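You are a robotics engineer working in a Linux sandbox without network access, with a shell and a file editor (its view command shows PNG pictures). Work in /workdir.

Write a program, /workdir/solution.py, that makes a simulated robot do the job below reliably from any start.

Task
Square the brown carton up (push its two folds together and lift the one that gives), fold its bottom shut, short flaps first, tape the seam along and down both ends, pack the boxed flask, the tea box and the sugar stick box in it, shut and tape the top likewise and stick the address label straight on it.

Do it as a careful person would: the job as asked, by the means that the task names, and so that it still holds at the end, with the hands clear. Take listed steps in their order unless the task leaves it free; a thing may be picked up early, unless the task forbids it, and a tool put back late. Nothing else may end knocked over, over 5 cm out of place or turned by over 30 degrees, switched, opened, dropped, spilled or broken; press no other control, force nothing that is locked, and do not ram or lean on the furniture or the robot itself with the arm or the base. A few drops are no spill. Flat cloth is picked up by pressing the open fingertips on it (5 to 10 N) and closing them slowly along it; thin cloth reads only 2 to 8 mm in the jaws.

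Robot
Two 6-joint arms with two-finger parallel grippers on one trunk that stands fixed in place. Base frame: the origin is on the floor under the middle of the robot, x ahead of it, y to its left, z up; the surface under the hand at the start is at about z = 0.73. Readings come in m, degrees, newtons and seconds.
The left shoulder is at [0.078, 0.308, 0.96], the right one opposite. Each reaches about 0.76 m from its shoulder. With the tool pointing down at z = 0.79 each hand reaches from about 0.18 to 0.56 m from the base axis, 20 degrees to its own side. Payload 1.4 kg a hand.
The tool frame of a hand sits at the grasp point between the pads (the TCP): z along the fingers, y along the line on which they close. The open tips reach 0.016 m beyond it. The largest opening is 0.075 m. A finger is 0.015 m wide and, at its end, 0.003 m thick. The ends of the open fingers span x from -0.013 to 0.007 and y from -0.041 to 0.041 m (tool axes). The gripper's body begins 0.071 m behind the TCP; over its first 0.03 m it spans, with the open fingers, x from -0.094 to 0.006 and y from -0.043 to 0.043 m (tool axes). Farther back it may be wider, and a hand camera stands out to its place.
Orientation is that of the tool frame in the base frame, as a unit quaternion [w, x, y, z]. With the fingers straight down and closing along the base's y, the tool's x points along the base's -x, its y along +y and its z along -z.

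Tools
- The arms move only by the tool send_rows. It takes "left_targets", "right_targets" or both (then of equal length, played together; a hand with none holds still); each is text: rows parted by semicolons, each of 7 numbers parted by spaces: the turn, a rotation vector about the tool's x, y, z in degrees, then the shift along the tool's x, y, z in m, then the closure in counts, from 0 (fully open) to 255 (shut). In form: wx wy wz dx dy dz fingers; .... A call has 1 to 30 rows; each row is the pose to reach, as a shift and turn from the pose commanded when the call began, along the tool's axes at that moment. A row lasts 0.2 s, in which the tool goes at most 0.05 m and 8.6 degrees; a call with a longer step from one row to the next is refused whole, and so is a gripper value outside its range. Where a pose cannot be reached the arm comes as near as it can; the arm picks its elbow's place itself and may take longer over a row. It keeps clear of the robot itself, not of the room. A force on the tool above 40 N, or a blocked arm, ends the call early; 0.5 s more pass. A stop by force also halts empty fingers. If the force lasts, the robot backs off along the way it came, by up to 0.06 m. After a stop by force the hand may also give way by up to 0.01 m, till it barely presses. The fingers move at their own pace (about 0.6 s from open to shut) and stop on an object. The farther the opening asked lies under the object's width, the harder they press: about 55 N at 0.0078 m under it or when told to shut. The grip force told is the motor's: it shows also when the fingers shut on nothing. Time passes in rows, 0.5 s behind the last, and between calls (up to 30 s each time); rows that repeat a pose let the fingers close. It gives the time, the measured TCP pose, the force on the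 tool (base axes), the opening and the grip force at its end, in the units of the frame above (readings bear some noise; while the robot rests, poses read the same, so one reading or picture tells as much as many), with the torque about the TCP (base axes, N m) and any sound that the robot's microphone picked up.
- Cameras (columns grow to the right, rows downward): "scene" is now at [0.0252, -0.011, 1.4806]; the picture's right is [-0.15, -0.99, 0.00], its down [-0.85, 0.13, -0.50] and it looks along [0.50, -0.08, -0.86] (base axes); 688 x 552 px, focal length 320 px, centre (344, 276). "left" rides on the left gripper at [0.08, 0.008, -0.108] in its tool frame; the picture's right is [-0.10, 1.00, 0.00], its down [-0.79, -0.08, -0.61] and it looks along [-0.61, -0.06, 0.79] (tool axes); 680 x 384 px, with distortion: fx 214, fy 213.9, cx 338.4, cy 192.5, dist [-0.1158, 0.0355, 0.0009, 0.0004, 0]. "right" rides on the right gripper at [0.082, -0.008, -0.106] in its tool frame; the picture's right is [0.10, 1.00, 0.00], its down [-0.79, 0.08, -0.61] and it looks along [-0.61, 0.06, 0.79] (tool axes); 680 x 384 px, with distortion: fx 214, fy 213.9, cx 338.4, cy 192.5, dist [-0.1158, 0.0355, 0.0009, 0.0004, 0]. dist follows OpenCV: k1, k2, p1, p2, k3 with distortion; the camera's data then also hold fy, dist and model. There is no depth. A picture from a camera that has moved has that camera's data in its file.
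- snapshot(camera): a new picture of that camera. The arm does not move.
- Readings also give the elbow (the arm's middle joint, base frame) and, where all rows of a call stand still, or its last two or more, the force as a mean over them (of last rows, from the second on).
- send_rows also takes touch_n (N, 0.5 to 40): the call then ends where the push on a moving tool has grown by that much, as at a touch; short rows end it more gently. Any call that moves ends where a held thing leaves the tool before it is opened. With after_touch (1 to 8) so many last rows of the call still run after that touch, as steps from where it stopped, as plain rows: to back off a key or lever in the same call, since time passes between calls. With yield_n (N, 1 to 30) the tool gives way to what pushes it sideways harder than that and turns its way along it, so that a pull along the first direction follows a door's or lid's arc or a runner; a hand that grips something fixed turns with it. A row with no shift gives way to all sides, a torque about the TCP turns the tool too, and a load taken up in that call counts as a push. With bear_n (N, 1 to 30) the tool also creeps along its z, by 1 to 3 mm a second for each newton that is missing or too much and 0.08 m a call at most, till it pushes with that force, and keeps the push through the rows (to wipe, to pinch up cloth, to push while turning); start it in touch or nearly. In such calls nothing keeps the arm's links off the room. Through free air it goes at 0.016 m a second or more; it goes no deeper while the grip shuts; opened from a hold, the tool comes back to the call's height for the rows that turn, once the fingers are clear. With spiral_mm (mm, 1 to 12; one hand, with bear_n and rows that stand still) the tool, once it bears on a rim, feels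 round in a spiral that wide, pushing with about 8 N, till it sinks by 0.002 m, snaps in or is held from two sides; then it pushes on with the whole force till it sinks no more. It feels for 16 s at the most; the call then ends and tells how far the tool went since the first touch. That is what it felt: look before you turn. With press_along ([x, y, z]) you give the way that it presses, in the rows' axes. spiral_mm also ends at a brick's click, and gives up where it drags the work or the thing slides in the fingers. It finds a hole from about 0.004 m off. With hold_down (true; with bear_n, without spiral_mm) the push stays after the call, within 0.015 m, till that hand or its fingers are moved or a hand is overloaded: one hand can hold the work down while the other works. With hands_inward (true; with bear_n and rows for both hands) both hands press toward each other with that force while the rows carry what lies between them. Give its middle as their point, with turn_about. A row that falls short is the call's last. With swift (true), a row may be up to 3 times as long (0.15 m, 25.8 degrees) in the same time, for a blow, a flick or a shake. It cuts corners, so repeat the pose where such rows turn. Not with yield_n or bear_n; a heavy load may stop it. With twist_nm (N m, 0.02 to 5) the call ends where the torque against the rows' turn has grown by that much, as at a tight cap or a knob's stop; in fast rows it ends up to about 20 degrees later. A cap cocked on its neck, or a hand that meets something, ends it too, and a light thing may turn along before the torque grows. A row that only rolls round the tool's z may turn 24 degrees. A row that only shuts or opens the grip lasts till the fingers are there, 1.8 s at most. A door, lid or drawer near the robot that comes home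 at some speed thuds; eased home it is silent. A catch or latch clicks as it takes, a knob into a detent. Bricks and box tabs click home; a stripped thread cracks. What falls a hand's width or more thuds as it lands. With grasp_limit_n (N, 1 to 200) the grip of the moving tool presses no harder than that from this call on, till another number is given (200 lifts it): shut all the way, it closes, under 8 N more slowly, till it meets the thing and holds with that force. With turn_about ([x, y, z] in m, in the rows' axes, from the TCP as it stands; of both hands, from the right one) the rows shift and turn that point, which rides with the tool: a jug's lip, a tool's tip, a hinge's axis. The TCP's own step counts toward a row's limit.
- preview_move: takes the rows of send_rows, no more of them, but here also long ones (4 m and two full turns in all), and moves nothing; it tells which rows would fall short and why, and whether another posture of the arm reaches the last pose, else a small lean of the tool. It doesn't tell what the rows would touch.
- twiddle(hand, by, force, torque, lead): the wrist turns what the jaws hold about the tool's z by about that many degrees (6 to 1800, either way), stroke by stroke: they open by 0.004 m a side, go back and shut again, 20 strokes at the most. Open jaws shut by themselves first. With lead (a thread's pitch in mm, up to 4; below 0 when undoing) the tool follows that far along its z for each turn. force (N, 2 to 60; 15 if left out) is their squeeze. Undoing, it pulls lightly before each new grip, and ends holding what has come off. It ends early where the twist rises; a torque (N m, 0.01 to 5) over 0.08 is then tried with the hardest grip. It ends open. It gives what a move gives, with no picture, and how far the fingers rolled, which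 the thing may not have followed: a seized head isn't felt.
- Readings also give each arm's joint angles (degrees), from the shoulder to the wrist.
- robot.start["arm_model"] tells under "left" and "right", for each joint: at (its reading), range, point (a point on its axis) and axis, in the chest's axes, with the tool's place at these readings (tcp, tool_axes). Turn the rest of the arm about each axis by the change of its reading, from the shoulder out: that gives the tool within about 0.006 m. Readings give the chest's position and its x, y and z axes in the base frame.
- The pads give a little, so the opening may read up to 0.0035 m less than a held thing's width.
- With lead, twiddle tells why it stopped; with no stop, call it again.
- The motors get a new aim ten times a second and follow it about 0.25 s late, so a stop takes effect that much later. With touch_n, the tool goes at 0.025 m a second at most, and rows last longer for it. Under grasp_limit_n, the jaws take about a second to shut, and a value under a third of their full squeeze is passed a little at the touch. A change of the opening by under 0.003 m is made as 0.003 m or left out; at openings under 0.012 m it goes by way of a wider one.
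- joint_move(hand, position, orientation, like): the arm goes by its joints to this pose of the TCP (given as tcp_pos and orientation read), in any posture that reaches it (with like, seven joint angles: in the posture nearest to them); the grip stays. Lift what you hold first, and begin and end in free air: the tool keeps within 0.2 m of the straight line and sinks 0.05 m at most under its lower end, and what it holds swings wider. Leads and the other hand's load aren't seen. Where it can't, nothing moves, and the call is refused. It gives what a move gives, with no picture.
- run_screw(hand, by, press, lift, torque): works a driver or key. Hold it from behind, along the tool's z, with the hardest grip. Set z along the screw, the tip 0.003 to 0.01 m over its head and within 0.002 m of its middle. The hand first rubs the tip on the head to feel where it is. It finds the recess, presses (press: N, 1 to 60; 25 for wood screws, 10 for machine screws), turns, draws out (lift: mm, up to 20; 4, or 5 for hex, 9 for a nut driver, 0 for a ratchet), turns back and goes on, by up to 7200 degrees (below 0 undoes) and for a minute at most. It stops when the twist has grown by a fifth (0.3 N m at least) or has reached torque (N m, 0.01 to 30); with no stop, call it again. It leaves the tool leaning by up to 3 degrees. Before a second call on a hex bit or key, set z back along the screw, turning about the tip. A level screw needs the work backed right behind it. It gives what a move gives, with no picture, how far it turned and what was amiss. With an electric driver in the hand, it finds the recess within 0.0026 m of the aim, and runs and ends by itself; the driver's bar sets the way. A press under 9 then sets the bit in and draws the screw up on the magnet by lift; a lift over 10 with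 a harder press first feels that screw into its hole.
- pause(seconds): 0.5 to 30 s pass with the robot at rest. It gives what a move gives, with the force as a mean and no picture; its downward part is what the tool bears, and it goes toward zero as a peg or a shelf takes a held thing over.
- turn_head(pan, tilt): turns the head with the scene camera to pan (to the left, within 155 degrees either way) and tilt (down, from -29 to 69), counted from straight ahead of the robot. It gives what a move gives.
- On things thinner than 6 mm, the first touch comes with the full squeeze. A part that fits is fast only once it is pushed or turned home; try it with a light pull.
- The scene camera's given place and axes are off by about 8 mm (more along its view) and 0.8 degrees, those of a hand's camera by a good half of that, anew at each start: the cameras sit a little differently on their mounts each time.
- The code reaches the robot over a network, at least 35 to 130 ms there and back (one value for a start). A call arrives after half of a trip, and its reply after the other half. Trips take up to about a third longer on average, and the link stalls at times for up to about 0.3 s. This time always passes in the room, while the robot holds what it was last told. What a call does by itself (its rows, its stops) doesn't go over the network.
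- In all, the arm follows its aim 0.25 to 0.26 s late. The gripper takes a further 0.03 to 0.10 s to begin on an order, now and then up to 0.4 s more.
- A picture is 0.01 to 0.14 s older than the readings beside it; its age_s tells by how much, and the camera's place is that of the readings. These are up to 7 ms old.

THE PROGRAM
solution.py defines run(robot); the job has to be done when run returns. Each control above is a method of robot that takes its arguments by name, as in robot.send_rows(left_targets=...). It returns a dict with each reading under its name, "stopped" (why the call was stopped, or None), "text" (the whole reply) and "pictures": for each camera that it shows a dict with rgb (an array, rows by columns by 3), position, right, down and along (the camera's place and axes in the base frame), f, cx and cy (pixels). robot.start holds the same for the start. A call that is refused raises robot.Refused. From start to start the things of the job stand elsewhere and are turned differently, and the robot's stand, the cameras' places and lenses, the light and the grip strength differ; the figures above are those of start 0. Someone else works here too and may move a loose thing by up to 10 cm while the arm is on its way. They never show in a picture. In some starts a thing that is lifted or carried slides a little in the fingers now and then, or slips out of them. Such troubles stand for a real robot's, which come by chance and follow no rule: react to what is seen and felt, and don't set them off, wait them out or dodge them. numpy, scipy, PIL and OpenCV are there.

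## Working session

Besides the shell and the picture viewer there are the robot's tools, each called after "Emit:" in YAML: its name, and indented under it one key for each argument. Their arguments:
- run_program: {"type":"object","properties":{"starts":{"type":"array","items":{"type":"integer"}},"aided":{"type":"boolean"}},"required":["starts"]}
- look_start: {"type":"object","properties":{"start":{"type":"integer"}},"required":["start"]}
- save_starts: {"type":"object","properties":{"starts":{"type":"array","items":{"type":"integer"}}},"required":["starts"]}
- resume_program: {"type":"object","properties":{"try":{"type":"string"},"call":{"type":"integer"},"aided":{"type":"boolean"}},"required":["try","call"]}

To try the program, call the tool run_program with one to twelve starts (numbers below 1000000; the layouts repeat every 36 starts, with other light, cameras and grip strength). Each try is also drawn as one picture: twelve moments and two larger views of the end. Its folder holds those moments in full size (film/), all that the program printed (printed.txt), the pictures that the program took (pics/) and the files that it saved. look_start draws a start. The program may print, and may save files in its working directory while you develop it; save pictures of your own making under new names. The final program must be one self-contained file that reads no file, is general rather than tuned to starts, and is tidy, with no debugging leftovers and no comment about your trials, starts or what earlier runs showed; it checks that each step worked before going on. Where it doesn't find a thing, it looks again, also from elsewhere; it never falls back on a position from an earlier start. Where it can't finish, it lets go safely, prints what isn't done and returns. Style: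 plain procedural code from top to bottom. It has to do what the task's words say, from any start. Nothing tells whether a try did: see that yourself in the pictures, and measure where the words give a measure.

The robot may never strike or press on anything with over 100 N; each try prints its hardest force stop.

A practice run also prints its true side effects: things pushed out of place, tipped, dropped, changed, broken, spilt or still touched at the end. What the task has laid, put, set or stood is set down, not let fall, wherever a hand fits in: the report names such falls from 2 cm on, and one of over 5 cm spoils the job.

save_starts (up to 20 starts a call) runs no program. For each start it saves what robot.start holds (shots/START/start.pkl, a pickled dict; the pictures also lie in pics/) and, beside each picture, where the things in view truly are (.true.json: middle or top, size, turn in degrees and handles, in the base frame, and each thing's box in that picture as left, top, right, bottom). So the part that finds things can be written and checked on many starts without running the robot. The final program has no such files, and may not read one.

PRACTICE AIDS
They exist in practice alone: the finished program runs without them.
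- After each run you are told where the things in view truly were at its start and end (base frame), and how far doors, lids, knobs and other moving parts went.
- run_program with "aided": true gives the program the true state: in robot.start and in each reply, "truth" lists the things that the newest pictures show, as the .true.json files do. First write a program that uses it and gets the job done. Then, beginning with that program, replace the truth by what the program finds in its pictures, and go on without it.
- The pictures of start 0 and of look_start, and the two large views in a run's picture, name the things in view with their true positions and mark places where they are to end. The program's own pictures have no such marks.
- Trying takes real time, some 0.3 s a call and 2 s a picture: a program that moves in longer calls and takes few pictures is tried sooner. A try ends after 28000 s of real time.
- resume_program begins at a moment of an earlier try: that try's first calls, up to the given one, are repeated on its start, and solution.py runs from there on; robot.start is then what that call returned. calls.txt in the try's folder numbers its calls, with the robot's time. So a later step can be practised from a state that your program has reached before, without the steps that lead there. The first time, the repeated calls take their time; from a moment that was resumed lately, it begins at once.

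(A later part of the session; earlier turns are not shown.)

```bash
cd /workdir/dev; cat build2.sh; cat kin.py motion2.py dbg2.py base.py
```

```text
#!/bin/bash
cd /workdir/dev; cat kin.py motion2.py dbg2.py base.py "$@" > ../solution.py; python -m py_compile ../solution.py
import numpy as np
from scipy.spatial.transform import Rotation as Rot
np.set_printoptions(precision=4, suppress=True, linewidth=160)

SIDE = {"left": 1.0, "right": -1.0}
LIMITS = np.array([[-148, 173], [-88, 118], [2, 175], [-88, 88], [2, 178], [-118, 118]], float)
X, Y, Z = np.eye(3)


def unit(v):
    v = np.asarray(v, float)
    return v / np.linalg.norm(v)


def turn(axis, degrees):
    return Rot.from_rotvec(unit(axis) * np.radians(degrees)).as_matrix()


def frame(z, x=None, y=None):
    z = unit(z)
    if x is None:
        x = np.cross(y, z)
    x = unit(x - z * (np.asarray(x) @ z))
    return np.column_stack([x, np.cross(z, x), z])


def quat_matrix(q):
    return Rot.from_quat([q[1], q[2], q[3], q[0]]).as_matrix()


def matrix_quat(m):
    x, y, z, w = Rot.from_matrix(m).as_quat()
    return [float(w), float(x), float(y), float(z)]


def fk(hand, q):
    """points: shoulder, elbow, wrist pitch, wrist centre, tcp; and the tool axes"""
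    s = -SIDE[hand]
    r1 = turn(Z, s * q[0])
    p1 = np.array([0.06, 0.3 * SIDE[hand], 0.96]) + r1 @ [0.02, 0, 0]
    r2 = r1 @ turn(Y, q[1])
    p2 = p1 + r2 @ [0, 0, 0.264]
    r3 = r2 @ turn(Y, q[2] - 90)
    p3 = p2 + r3 @ [0.245, 0, 0.06]
    r4 = r3 @ turn(Y, q[3] - 90)
    p4 = p3 + r4 @ [0, 0, -0.074]
    r6 = r4 @ turn(X, -s * (q[4] - 90)) @ turn(Z, -s * q[5])
    return [p1, p2, p3, p4, p4 + r6 @ [-0.044, 0, -0.1663]], r6 @ np.diag([-1.0, 1, -1])


def ik(hand, p, R):
    """joint angles (elbow up) and margin to the limits in degrees; negative when out of reach"""
    s = -SIDE[hand]
    w = p - R @ [0.044, 0, 0.1663] - np.array([0.06, 0.3 * SIDE[hand], 0.96])
    yaw = np.degrees(np.arctan2(w[1], w[0]))
    r1 = turn(Z, yaw)
    local = r1.T @ R @ np.diag([-1.0, 1, -1])
    z = -local[:, 2]
    pitch = np.arctan2(-z[2], z[0])
    if pitch < -np.pi / 2:
        pitch += 2 * np.pi
    side = np.degrees(np.arcsin(np.clip(z[1], -1, 1)))
    a = np.hypot(w[0], w[1]) - 0.02 - 0.074 * np.cos(pitch)
    b = w[2] + 0.074 * np.sin(pitch)
    d, l1, l2 = np.hypot(a, b), 0.264, np.hypot(0.245, 0.06)
    c = np.clip((l1 * l1 + d * d - l2 * l2) / (2 * l1 * d), -1, 1)
    e = np.clip((d * d - l1 * l1 - l2 * l2) / (2 * l1 * l2), -1, 1)
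    q2 = 90 - np.degrees(np.arctan2(b, a) + np.arccos(c))
    q3 = np.degrees(np.arccos(e) + np.arctan2(0.06, 0.245))
    q4 = np.degrees(pitch) - q2 - q3 + 90
    rest = (turn(Y, np.degrees(pitch) - 90) @ turn(X, side)).T @ local
    q = np.array([s * yaw, q2, q3, q4, 90 - s * side, -s * np.degrees(np.arctan2(rest[1, 0], rest[0, 0]))])
    margin = min((q - LIMITS[:, 0]).min(), (LIMITS[:, 1] - q).min(), (l1 + l2 - d) * 1000)
    return q, margin


STIFFNESS = np.array([80.0, 80, 80, 10, 10, 10])


def jacobian(hand, q):
    (p1, p2, p3, p4, tcp), R = fk(hand, q)
    s = -SIDE[hand]
    across = turn(Z, s * q[0]) @ Y
    ahead = turn(Z, s * q[0]) @ turn(Y, q[1] + q[2] + q[3] - 180) @ X
    joints = [(np.array([0.06, 0.3 * SIDE[hand], 0.96]), s * Z), (p1, across), (p2, across), (p3, across),
              (p4, -s * ahead), (p4, s * R[:, 2])]
    return np.array([np.r_[np.cross(a, tcp - p), a] for p, a in joints]).T


def leaning(hand, p, R, push, at=None, load=None, twist=0.0):
    """The pose to command so that the soft arm stands at (p, R) while it exerts `push` at the point `at`
    and carries `load` = (weight, point)."""
    q = ik(hand, p, R)[0]
    wrench = np.r_[push, twist + (np.cross(at - p, push) if at is not None else np.zeros(3))]
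    if load:
        wrench = wrench + np.r_[load[0] * Z, np.cross(load[1] - p, load[0] * Z)]
    points, axes = fk(hand, q + np.degrees(jacobian(hand, q).T @ wrench / STIFFNESS))
    return points[-1], axes


def sagged(hand, p, R, wrench, trim):
    """The pose to command so that the soft arm stands at (p, R) while it exerts `wrench` at the TCP."""
    if not wrench.any() and not trim.any():
        return p, R
    q = ik(hand, p, R)[0]
    points, axes = fk(hand, q + trim + np.degrees(jacobian(hand, q).T @ wrench / STIFFNESS))
    return points[-1], axes

STATE = {}
LOG = []
HANDS = ("left", "right")
TRIM = np.array([4.0, 4, 4, 10, 10, 6])


class Trouble(Exception):
    pass


def tool(yaw, pitch, roll=0.0):
    return turn(Z, yaw) @ turn(Y, pitch - 90) @ np.diag([-1.0, 1, -1]) @ turn(Z, roll)


def begin(robot):
    STATE.update(robot=robot, last=robot.start, aim={}, way={}, trim={})
    for hand in HANDS:
        STATE["aim"][hand] = pose(hand)
        STATE["way"][hand] = way(*pose(hand), opening(hand) if opening(hand) > 0.004 else 0)
        STATE["trim"][hand] = np.zeros(6)


def way(p, R, width=None, push=(0, 0, 0), at=None, twist=(0, 0, 0)):
    """A pose of the TCP, the opening, and what the hand exerts there: `push` at the point `at`, and `twist`."""
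    p, push = np.array(p, float), np.array(push, float)
    return p, R, width, np.r_[push, twist + np.cross(np.zeros(3) if at is None else at - p, push)]


def pose(hand):
    last = STATE["last"]
    return np.array(last[hand + "_tcp_pos"]), quat_matrix(last[hand + "_orientation"])


def force(hand):
    return np.array(STATE["last"][hand + "_wrist_force"])


def opening(hand):
    return STATE["last"][hand + "_opening"]


def counts(width):
    return int(round(np.clip(255 * (1 - width / 0.075), 0, 255)))


def rotvec(m):
    return np.degrees(Rot.from_matrix(m).as_rotvec())


def jump(hand, p, R, *rest):
    STATE["last"] = STATE["robot"].joint_move(hand=hand, position=[float(v) for v in p], orientation=matrix_quat(R))
    STATE["aim"][hand] = (np.array(p, float), R)
    STATE["way"][hand] = way(p, R, STATE["way"][hand][2])
    STATE["trim"][hand] = np.zeros(6)


def trim(hand, gain=1.0):
    """Aim further by what the joints lag behind the wanted pose."""
    lag = ik(hand, *STATE["way"][hand][:2])[0] - ik(hand, *pose(hand))[0]
    STATE["trim"][hand] = np.clip(STATE["trim"][hand] + gain * lag, -TRIM, TRIM)


def untrim(*hands):
    for hand in hands:
        STATE["trim"][hand] = np.zeros(6)


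def follow(paths, speed=0.2, spin=40.0, **options):
    """paths: for each hand a list of ways; the lists are played together."""
    rows = {hand: [] for hand in paths}
    now = {hand: STATE["way"][hand] for hand in paths}
    aim = {hand: STATE["aim"][hand] for hand in paths}
    for k in range(max(len(path) for path in paths.values())):
        goal, n = {}, 1
        for hand, path in paths.items():
            p, R, width, wrench = path[min(k, len(path) - 1)]
            goal[hand] = (p, R, now[hand][2] if width is None else width, wrench)
            end = sagged(hand, p, R, wrench, STATE["trim"][hand])
            far = np.linalg.norm(end[0] - aim[hand][0]) / (0.2 * speed)
            wide = np.linalg.norm(rotvec(aim[hand][1].T @ end[1])) / (0.2 * spin)
            n = max(n, int(np.ceil(max(far, wide) - 1e-6)))
        for hand in paths:
            (p0, R0), (p, R, width, wrench) = aim[hand], goal[hand]
            p1, R1 = aim[hand] = sagged(hand, p, R, wrench, STATE["trim"][hand])
            w = Rot.from_matrix(R0.T @ R1).as_rotvec()
            for i in range(1, n + 1):
                rows[hand].append((p0 + (p1 - p0) * i / n, R0 @ Rot.from_rotvec(w * i / n).as_matrix(), counts(width)))
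        now = goal
    total = len(rows[next(iter(rows))])
    for hand in rows:
        worst = min((ik(hand, p, R)[1], i) for i, (p, R, _) in enumerate(rows[hand]))
        if worst[0] < 0:
            print("REACH", hand, worst, total, rows[hand][worst[1]][0], ik(hand, *rows[hand][worst[1]][:2])[0])
    size = int(np.ceil(total / np.ceil(total / 30)))
    for first in range(0, total, size):
        texts = {}
        for hand in rows:
            p0, R0 = STATE["aim"][hand]
            texts[hand + "_targets"] = "; ".join(
                "%.3f %.3f %.3f %.5f %.5f %.5f %d" % (*rotvec(R0.T @ R), *(R0.T @ (p - p0)), grip)
                for p, R, grip in rows[hand][first:first + size])
        reply = STATE["last"] = STATE["robot"].send_rows(**texts, **options)
        for hand in rows:
            STATE["aim"][hand] = pose(hand) if reply["stopped"] else rows[hand][first:first + size][-1][:2]
            STATE["way"][hand] = way(*pose(hand), now[hand][2]) if reply["stopped"] else now[hand]
        LOG.append(({k: v for k, v in reply.items() if k not in ("pictures", "truth", "text")}, dict(STATE["aim"])))
        if reply["stopped"]:
            print("STOP", reply["stopped"])
            return reply["stopped"]
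    return None


def move(hand, *path, **options):
    return follow({hand: list(path)}, **options)


def set_grip(hand, width, **options):
    p, R, _, wrench = STATE["way"][hand]
    return move(hand, (p, R, width, wrench), **options)
MOCK = globals().get("MOCK", False)

def rep(tag, hands=HANDS):
    s = "%s t=%.1f" % (tag, STATE["last"]["time_s"])
    for h in hands:
        p, R = pose(h); pa, Ra = STATE["way"][h][:2]
        s += " | %s p=%s e=%s r=%s F=%s o=%.4f" % (h[0], p.round(3).tolist(), ((p - pa) * 1000).round().astype(int).tolist(), rotvec(R @ Ra.T).round(1).tolist(), force(h).round().astype(int).tolist(), opening(h))
    print(s.replace(", ", ","), STATE["last"].get("heard", ""))


TRUTH = {}
SHOTS = []


def truth(camera="scene", show=True):
    r = STATE["robot"].snapshot(camera=camera)
    seen = {t["name"].replace("brown carton ", ""): t for t in r.get("truth", [])}
    TRUTH.update(seen)
    SHOTS.append((camera, {k: v for k, v in STATE["last"].items() if k not in ("pictures", "truth", "text")}, seen))
    if show:
        s = "  ".join("%s=%d" % ("".join(w[0] for w in n.split()[:2]) if "back" not in n else "k" + n.split()[1][0], t["now"]) for n, t in sorted(seen.items()) if "now" in t)
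        c = seen.get("brown carton")
        s = " ".join(w for w in s.split() if not w.endswith("=0") and w[:2] not in ("kw", "rw")) if "lw" in s else s
        print("   T:", s, (c["centre"], c["yaw"], c["tilt"]) if c else "")
    return r["pictures"][camera]


def run(robot):
    begin(robot)
    for t in robot.start.get("truth", []):
        TRUTH[t["name"].replace("brown carton ", "")] = t
    try:
        main(robot)
    finally:
        dump()


def park():
    for hand in HANDS:
        s = SIDE[hand]
        jump(hand, [0.2, 0.58 * s, 1.02], tool(60 * s, 75))


def dump():
    import pickle
    pickle.dump((LOG, SHOTS), open("log.pkl", "wb"))


def offset(hand):
    """joint lag: commanded minus measured"""
    return ik(hand, *STATE["aim"][hand])[0] - ik(hand, *pose(hand))[0]


def with_lag(hand, p, R, lag):
    points, axes = fk(hand, ik(hand, p, R)[0] + lag)
    return points[-1], axes



def heading(degrees):
    return np.array([np.cos(np.radians(degrees)), np.sin(np.radians(degrees)), 0.0])


def cos(degrees):
    return np.cos(np.radians(degrees))


def sin(degrees):
    return np.sin(np.radians(degrees))


def box_frame():
    """standing carton from the truth: middle, yaw of the long walls' normal"""
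    truth(show=False); truth(show=False)
    c = TRUTH["brown carton"]
    return np.array(c["centre"]) + 0.087 * heading(c["yaw"] + 90), c["yaw"] + 90


def at_box(hand, box, s, n, h, toe, lean, spin=0, width=0.0, finger=0, push=(0, 0, 0), x=0.003, twist=0.0):
    """fingertip at s toward the hand's own end, n toward the far wall, h over the rim; finger: +1 or -1 on the tool's y"""
    c, yaw, rim = box
    side = SIDE[hand]
    axes = np.column_stack([side * heading(yaw + 90), heading(yaw), Z])
    R = turn(heading(yaw + 90), -lean) @ turn(heading(yaw), -side * toe) @ tool(yaw + spin, 90)
    tip = np.array([*c[:2], rim]) + axes @ [s, n, h]
    spot = np.array([x, finger * (width / 2 + 0.002), 0.016])
    return way(tip - R @ spot, R, width, axes @ push, tip, -twist * heading(yaw + 90))
```

```bash
cd /workdir/dev; cat hold.py hold2.py gun2.py flip.py ex32.py flaps.py mock.py
```

```text
def rolled(box, side, phi, width=0.0, down=4, twist=0.45, out=0.0, rise=0.0):
    r = 0.062
    return at_box("left", box, 0.09 + out, side * (0.085 - r * sin(phi) + 0.002 * cos(phi)), r * cos(phi) + 0.002 * sin(phi) + rise, 70,
                  side * phi, -90, width, push=(0, 0, -down), twist=side * twist)


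def press(box, n, h, f, width=0.0):
    return at_box("right", box, 0.01, n, h, 32, np.interp(h, [0.02, 0.1], [0, 12]), -90, width, push=(0, 0, -f), x=-0.013)


def straddle(box, h, f=0.0, out=0.0, brace=0.0):
    return at_box("left", box, 0.095 + out, 0, h, 45, 0, -90, 0.044, push=(-brace, 0, -f), x=0.007)


def assume(hand, w):
    STATE["way"][hand] = w; STATE["aim"][hand] = sagged(hand, w[0], w[1], w[3], np.zeros(6))


def hand_over(box):
    move("right", press(box, 0.022, 0.05, 0), press(box, 0, 0.05, 0, 0.05), press(box, 0, 0.05, 0, 0.05), speed=0.08); truth()
    follow({"right": [press(box, 0, 0.022, 0, 0.05), press(box, 0, 0.016, 9, 0.05)], "left": [rolled(box, -1, 77), rolled(box, -1, 77, 0, 1, 0.1)]}, speed=0.06); rep("both"); truth()
    move("left", rolled(box, -1, 77, 0.014, 0, 0, 0, 0.005), rolled(box, -1, 77, 0.014, 0, 0, 0, 0.005), rolled(box, -1, 77, 0.014, 0, 0, 0.07, 0.01), speed=0.08); truth()
    move("right", press(box, 0, 0.004, 15, 0.05), speed=0.06); rep("flat", ["right"]); truth()
    c, yaw = box_frame(); box = (c, yaw, box[2])
    move("left", straddle(box, 0.05, 0, 0.06), straddle(box, 0.04), straddle(box, 0.012), speed=0.1)
    follow({"left": [straddle(box, 0.004), straddle(box, 0.004, 14)], "right": [press(box, 0, 0.004, 15, 0.05), press(box, 0, 0.004, 0, 0.05)]}, speed=0.05)
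    move("right", press(box, 0, 0.05, 0, 0.05), at_box("right", box, 0.14, 0, 0.13, 20, 25, -90, 0.075), speed=0.1); rep("held"); truth(); truth("left")
    return box


def across(box, s, h, f=0.0):
    """right hand's long edge laid across the seam"""
    c, yaw, rim = box
    R = tool(yaw, 46)
    seam = np.array([*c[:2], rim + 0.004 + h]) + s * heading(yaw + 90)
    return way(seam + 0.035 * heading(yaw) - R @ [-0.013, 0, 0.016], R, 0.0, -f * Z, seam)


def steady(box, h, f=0.0, brace=0.0):
    c, yaw, rim = box
    R = tool(yaw - 125, 55)
    tip = np.array([*c[:2], rim + 0.004 + h]) - 0.015 * heading(yaw + 90) + 0.03 * heading(yaw)
    return way(tip - R @ [-0.013, 0, 0.016], R, 0.0, -f * Z + brace * heading(yaw + 90), tip)


def hand_over2(box):
    jump("right", *across(box, -0.02, 0.09))
    move("right", across(box, -0.02, 0.03), speed=0.08, grasp_limit_n=200); trim("right")
    follow({"right": [across(box, -0.02, 0.02), across(box, -0.02, 0.016, 8)], "left": [rolled(box, -1, 77), rolled(box, -1, 77, 0, 1, 0.1)]}, speed=0.06); rep("both"); truth()
    move("left", rolled(box, -1, 77, 0.014, 0, 0, 0, 0.005), rolled(box, -1, 77, 0.014, 0, 0, 0, 0.005), rolled(box, -1, 77, 0.014, 0, 0, 0.07, 0.01), speed=0.08); truth()
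    move("right", across(box, -0.02, 0.0, 13), speed=0.06); rep("flat", ["right"]); truth()
    c, yaw = box_frame(); box = (c, yaw, box[2])
    move("left", straddle(box, 0.05, 0, 0.06), straddle(box, 0.04), straddle(box, 0.012), speed=0.1)
    follow({"left": [straddle(box, 0.004), straddle(box, 0.004, 15)], "right": [across(box, -0.02, 0, 13), across(box, -0.02, 0, 0)]}, speed=0.05)
    untrim("right")
    move("right", across(box, -0.02, 0.05), across(box, -0.12, 0.12), speed=0.1); rep("held"); truth()
    return box


ROLLER = np.array([0.1415, -0.0505, 0.0])
GRASP = np.array([-0.052, -0.018, -0.003])
BALANCE = np.array([0.02, 0.0, 0.0])
HOLD = frame([sin(15), 0, -cos(15)], x=X)


def with_gun(G, point, spot, hold=HOLD, width=0.0, push=(0, 0, 0), weight=3.8):
    """The way of the right hand that puts the gun's `spot` at `point`, with the gun's axes G."""
    origin = np.asarray(point) - G @ spot
    p = origin + G @ GRASP
    push = np.asarray(push, float)
    return way(p, G @ hold, width, push + weight * Z, p, np.cross(point - p, push) + np.cross(origin + G @ BALANCE - p, weight * Z))


def upright(t, alpha):
    u = -cos(alpha) * Z - sin(alpha) * t
    w = np.cross(Z, t)
    return np.column_stack([u, np.cross(w, u), w])


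def shift_gun(start, yaw, goal, goal_yaw):
    hold = tool(0, 65)
    def at(point, a, rise=0.0, width=0.0, weight=0.0):
        return with_gun(turn(Z, a), np.array([*point[:2], 0.756 + rise]), GRASP, hold, width, weight=weight)
    jump("right", *at(start, yaw, 0.09))
    move("right", at(start, yaw, 0.06, 0.06), at(start, yaw, 0, 0.06), speed=0.1)
    move("right", at(start, yaw), grasp_limit_n=200); rep("grip", ["right"])
    move("right", at(start, yaw, 0.015, weight=3.8), at(goal, goal_yaw, 0.015, weight=3.8), at(goal, goal_yaw, 0.002, weight=2), speed=0.1, spin=30)
    move("right", at(goal, goal_yaw), at(goal, goal_yaw, 0, 0.06), at(goal, goal_yaw, 0, 0.06), at(goal, goal_yaw, 0.09, 0.06), speed=0.1)


def take_gun(point, yaw):
    def at(rise=0.0, width=0.0, weight=0.0):
        return with_gun(turn(Z, yaw), np.array([*point[:2], 0.756 + rise]), GRASP, HOLD, width, weight=weight)
    jump("right", *at(0.09))
    move("right", at(0.06, 0.06), at(0, 0.06), speed=0.1)
    move("right", at(), grasp_limit_n=200); rep("grip", ["right"])
    move("right", at(0.01, weight=3.8), at(0.1, weight=3.8), speed=0.1)


def gun_truth():
    truth(show=False); truth(show=False)
    g = TRUTH["red tape gun"]
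    print(g["centre"], g["yaw"], g["tilt"])
    return np.array(g["centre"]) + turn(Z, g["yaw"]) @ GRASP, g["yaw"]


def taping(box, s, h, alpha, push=(0, 0)):
    c, yaw, rim = box
    t = heading(yaw + 90)
    return with_gun(upright(t, alpha), np.array([*c[:2], rim + 0.004 + h]) + s * t, ROLLER, push=push[0] * t + push[1] * Z)


def lay_gun(point, yaw):
    def at(rise=0.0, width=0.0, weight=0.0):
        return with_gun(turn(Z, yaw), np.array([*point[:2], 0.756 + rise]), GRASP, HOLD, width, weight=weight)
    jump("right", *at(0.2))
    move("right", at(0.03, weight=3.8), speed=0.15)
    move("right", at(0.0, weight=3.8), at(-0.004), speed=0.05); rep("laid", ["right"])
    move("right", at(0, 0.05), at(0, 0.05), at(0, 0.05), at(0.09, 0.05), speed=0.1)


def reaching(hand, tip, R0, least=0, margin=7):
    """R0 leaned away from the shoulder just as far as the arm needs it"""
    axis = np.cross(tip - [0.06, 0.3 * SIDE[hand], 0], Z)
    leans = range(least, 75, 2)
    margins = [min(ik(hand, tip - turn(axis, lean) @ R0 @ [0, 0, 0.016], turn(axis, lean) @ R0)[1], margin) for lean in leans]
    return turn(axis, leans[int(np.argmax(margins))]) @ R0


def drag(c, yaw, goal, goal_yaw, z, spots=(0.08, -0.06), f=4):
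    """Two fingertips press on the carton and lead it to its place."""
    def tip(hand, part):
        a = yaw + (goal_yaw - yaw) * part
        return np.array([*(c[:2] + (goal[:2] - c[:2]) * part), z]) + spots[hand == "right"] * heading(a + 90)
    def at(hand, part, h=0.0, f=0.0):
        point = tip(hand, part)
        out = point - [0.06, 0.3 * SIDE[hand], 0]
        R = reaching(hand, point + 0.05 * Z, tool(np.degrees(np.arctan2(out[1], out[0])), 90), 20)
        pull = unit(tip(hand, 1.01 * part + 0.01) - point + 1e-9) * 0.35 * f * (part > 0)
        return way(point + h * Z - R @ [-0.013, 0, 0.016], R, 0.0, pull - f * Z, point)
    for hand in HANDS:
        jump(hand, *at(hand, 0, 0.06))
    follow({h: [at(h, 0, 0.01), at(h, 0, 0, f)] for h in HANDS}, speed=0.08, grasp_limit_n=200); rep("pressed")
    follow({h: [at(h, part, 0, f) for part in np.linspace(0.1, 1, 10)] for h in HANDS}, speed=0.08); rep("dragged")
    follow({h: [at(h, 1), at(h, 1, 0.05)] for h in HANDS}, speed=0.1)


def tumble(c, yaw, goal, goal_yaw, far, high, toe=45, first=24, f=6):
    """c, goal: the point between the fingertips; far, high: the carton's extent beyond and under it"""
    def at(hand, k, gap, rise=0.0, f=0.0):
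        side = SIDE[hand]
        a = yaw + (goal_yaw - yaw) * k / 90
        t = side * heading(a + 90)
        R = turn(Z, a) @ turn(Y, first + min(k, 62) - 90) @ turn(X, -side * toe) @ np.diag([-1.0, 1, -1])
        tip = np.array([*(c[:2] + (goal[:2] - c[:2]) * k / 90), 0.73 + far * sin(k) + high * cos(k) + rise]) + (0.126 + gap) * t
        return way(tip - R @ [-0.003, 0, 0.016], R, 0.0, -f * t + 0.5 * Z * (rise > 0), tip)
    for hand in HANDS:
        jump(hand, *at(hand, 0, 0.05, 0.06))
    follow({h: [at(h, 0, 0.03), at(h, 0, 0.008)] for h in HANDS}, speed=0.12)
    follow({h: [at(h, 0, 0, 0, f)] for h in HANDS}, speed=0.06); rep("squeeze"); truth()
    follow({h: [at(h, k, 0, 0.02, f) for k in (0, 15, 30, 45)] for h in HANDS}, speed=0.08, spin=30); truth()
    follow({h: [at(h, 62, 0, 0.02, f)] + [at(h, k, 0, -0.002, f) for k in (62, 75, 90)] + [at(h, 90, 0, -0.008, f)] for h in HANDS}, speed=0.08, spin=30); rep("down"); truth()
    follow({h: [at(h, 90, 0), at(h, 90, 0.04), at(h, 90, 0.05, 0.04)] for h in HANDS}, speed=0.1); truth()


def main(robot):
    c, yaw = box_frame(); print(c, yaw)
    assume("right", taping((np.array([0.4472, -0.0859, 0]), 61, 0.917), -0.2, 0.12, 0))
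    lay_gun([0.40, -0.60], 60)
    goal = np.array([0.43, -0.12, 0])
    drag(c, yaw, goal, 5, 0.921)
    c, yaw = box_frame(); print(c, yaw)
    if MOCK: c, yaw = goal, 5
    tumble(c, yaw, goal, 5, 0.0885, 0.131)
    c = (np.array(TRUTH["left wall"]["centre"]) + TRUTH["right wall"]["centre"]) / 2 if "right wall" in TRUTH else goal
    print(c, TRUTH["brown carton"])
    tumble(goal, 5, goal, 5, 0.06, 0.0885)
    print(TRUTH["brown carton"])


def long_flaps(box, goal_yaw):
    L = lambda *a, **k: at_box("left", box, *a, **k)
    R = lambda *a, **k: at_box("right", box, *a, **k)
    def rolled(side, phi, width=0.0, down=4, twist=0.45, out=0.0, rise=0.0, lean=None):
        r = 0.062
        return L(0.092 + out, side * (0.085 - r * sin(phi) + 0.002 * cos(phi)), r * cos(phi) + 0.002 * sin(phi) + rise, 70,
                 side * (phi if lean is None else lean), -90, width, push=(0, 0, -down), twist=side * twist)
    def press(h, f, n=0.022):
        return R(0.01, n, h, 32, np.interp(h, [0.02, 0.1], [0, 12]), -90, push=(0, -0.2 * f, -f), x=-0.013)
    jump("left", *rolled(1, 0, out=0.06, rise=0.03))
    jump("right", *R(-0.058, -0.02, 0.12, 38, 15, -90, x=-0.013))
    move("right", R(-0.058, -0.03, 0.07, 38, 6, -90, x=-0.013), R(-0.058, -0.036, 0.04, 38, 3, -90, x=-0.013), speed=0.06, grasp_limit_n=200)
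    move("right", R(-0.058, -0.036, -0.016, 38, 3, -90, push=(0, 0, -5), x=-0.013), speed=0.05)
    move("left", rolled(1, 0, 0.06, 0, 0, 0.05, 0.01), rolled(1, 0, 0.06, 0, 0), speed=0.06)
    move("left", rolled(1, 0, 0, 0, 0), grasp_limit_n=50)
    move("left", *[rolled(1, phi) for phi in (15, 30, 42, 52)], speed=0.05, spin=20); truth()
    move("right", R(-0.04, -0.036, 0.06, 38, 6, -90, x=-0.013), R(0.01, -0.02, 0.11, 34, 12, -90, x=-0.013), speed=0.08)
    box = (box[0], goal_yaw, box[2])
    move("left", rolled(1, 55), rolled(1, 66), rolled(1, 77), speed=0.05, spin=20); rep("77", ["left"]); truth()
    move("right", press(0.1, 0), press(0.04, 0), speed=0.1)
    follow({"right": [press(0.022, 0), press(0.016, 7)], "left": [rolled(1, 77), rolled(1, 77, 0, 1, 0.1)]}, speed=0.05); rep("taken"); truth()
    move("left", rolled(1, 77, 0.014, 0, 0), rolled(1, 77, 0.014, 0, 0), rolled(1, 77, 0.014, 0, 0, 0.06), speed=0.08); truth()
    move("right", press(0.006, 8), speed=0.05); rep("flat", ["right"]); truth()
    c, yaw = box_frame(); print(c, yaw); box = (c, yaw, box[2])
    move("left", rolled(1, 0, 0.06, 0, 0, 0.06, 0.02), rolled(-1, 0, 0.06, 0, 0, 0.06, 0.01), rolled(-1, 0, 0.06, 0, 0, -0.005), speed=0.1)
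    move("left", rolled(-1, 0, 0, 0, 0, -0.005), grasp_limit_n=50); truth()
    move("left", *[rolled(-1, phi, down=2, out=-0.005) for phi in (15, 30, 45)], speed=0.05, spin=20); truth()
    move("left", *[rolled(-1, phi, down=4, out=-0.005) for phi in (55, 66, 77)], speed=0.05, spin=20); rep("77", ["left"]); truth()
    move("right", press(0.03, 2), R(0.1, 0, 0.13, 20, 25, -90, 0.075), speed=0.08); rep("held"); truth(); truth("right")
"""dry run: python mock.py runs/NNN  (kinematics only, truth frozen at that run's last snapshots)"""
import sys, pickle, runpy, numpy as np
ns = runpy.run_path("/workdir/solution.py", init_globals={"MOCK": True})
LOG, SHOTS = pickle.load(open(sys.argv[1] + '/log.pkl', 'rb'))
truth = {}
for _, last, seen in SHOTS: truth.update(seen)
class Refused(Exception): pass
class Robot:
    Refused = Refused
    def __init__(s):
        s.start = dict(last, truth=list(truth.values())); s.r = dict(s.start, stopped=None, text='', pictures={c: None for c in ('scene', 'left', 'right')})
    def joint_move(s, hand, position, orientation):
        q, m = ns['ik'](hand, np.array(position), ns['quat_matrix'](orientation))
        if m < 1: print('JUMP UNREACHABLE', hand, np.round(position, 3), q.round(), round(m, 1), 'line', sys._getframe(2).f_lineno)
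        s.r = dict(s.r, **{hand + '_tcp_pos': position, hand + '_orientation': orientation}); return s.r
    def send_rows(s, left_targets=None, right_targets=None, **k):
        for hand, t in (('left', left_targets), ('right', right_targets)):
            if t:
                row = [float(x) for x in t.split(';')[-1].split()]
                R = ns['quat_matrix'](s.r[hand + '_orientation'])
                s.r = dict(s.r, **{hand + '_tcp_pos': list(s.r[hand + '_tcp_pos'] + R @ row[3:6]), hand + '_orientation': ns['matrix_quat'](R @ ns['Rot'].from_rotvec(np.radians(row[:3])).as_matrix())})
        return s.r
    def __getattr__(s, n): return lambda **k: s.r
import io, contextlib, os
os.chdir('/tmp')
out = io.StringIO()
try:
    with contextlib.redirect_stdout(out): ns['run'](Robot())
finally:
    print('\n'.join(l for l in out.getvalue().splitlines() if 'REACH' in l)[:3000] or 'dry run ok')
```

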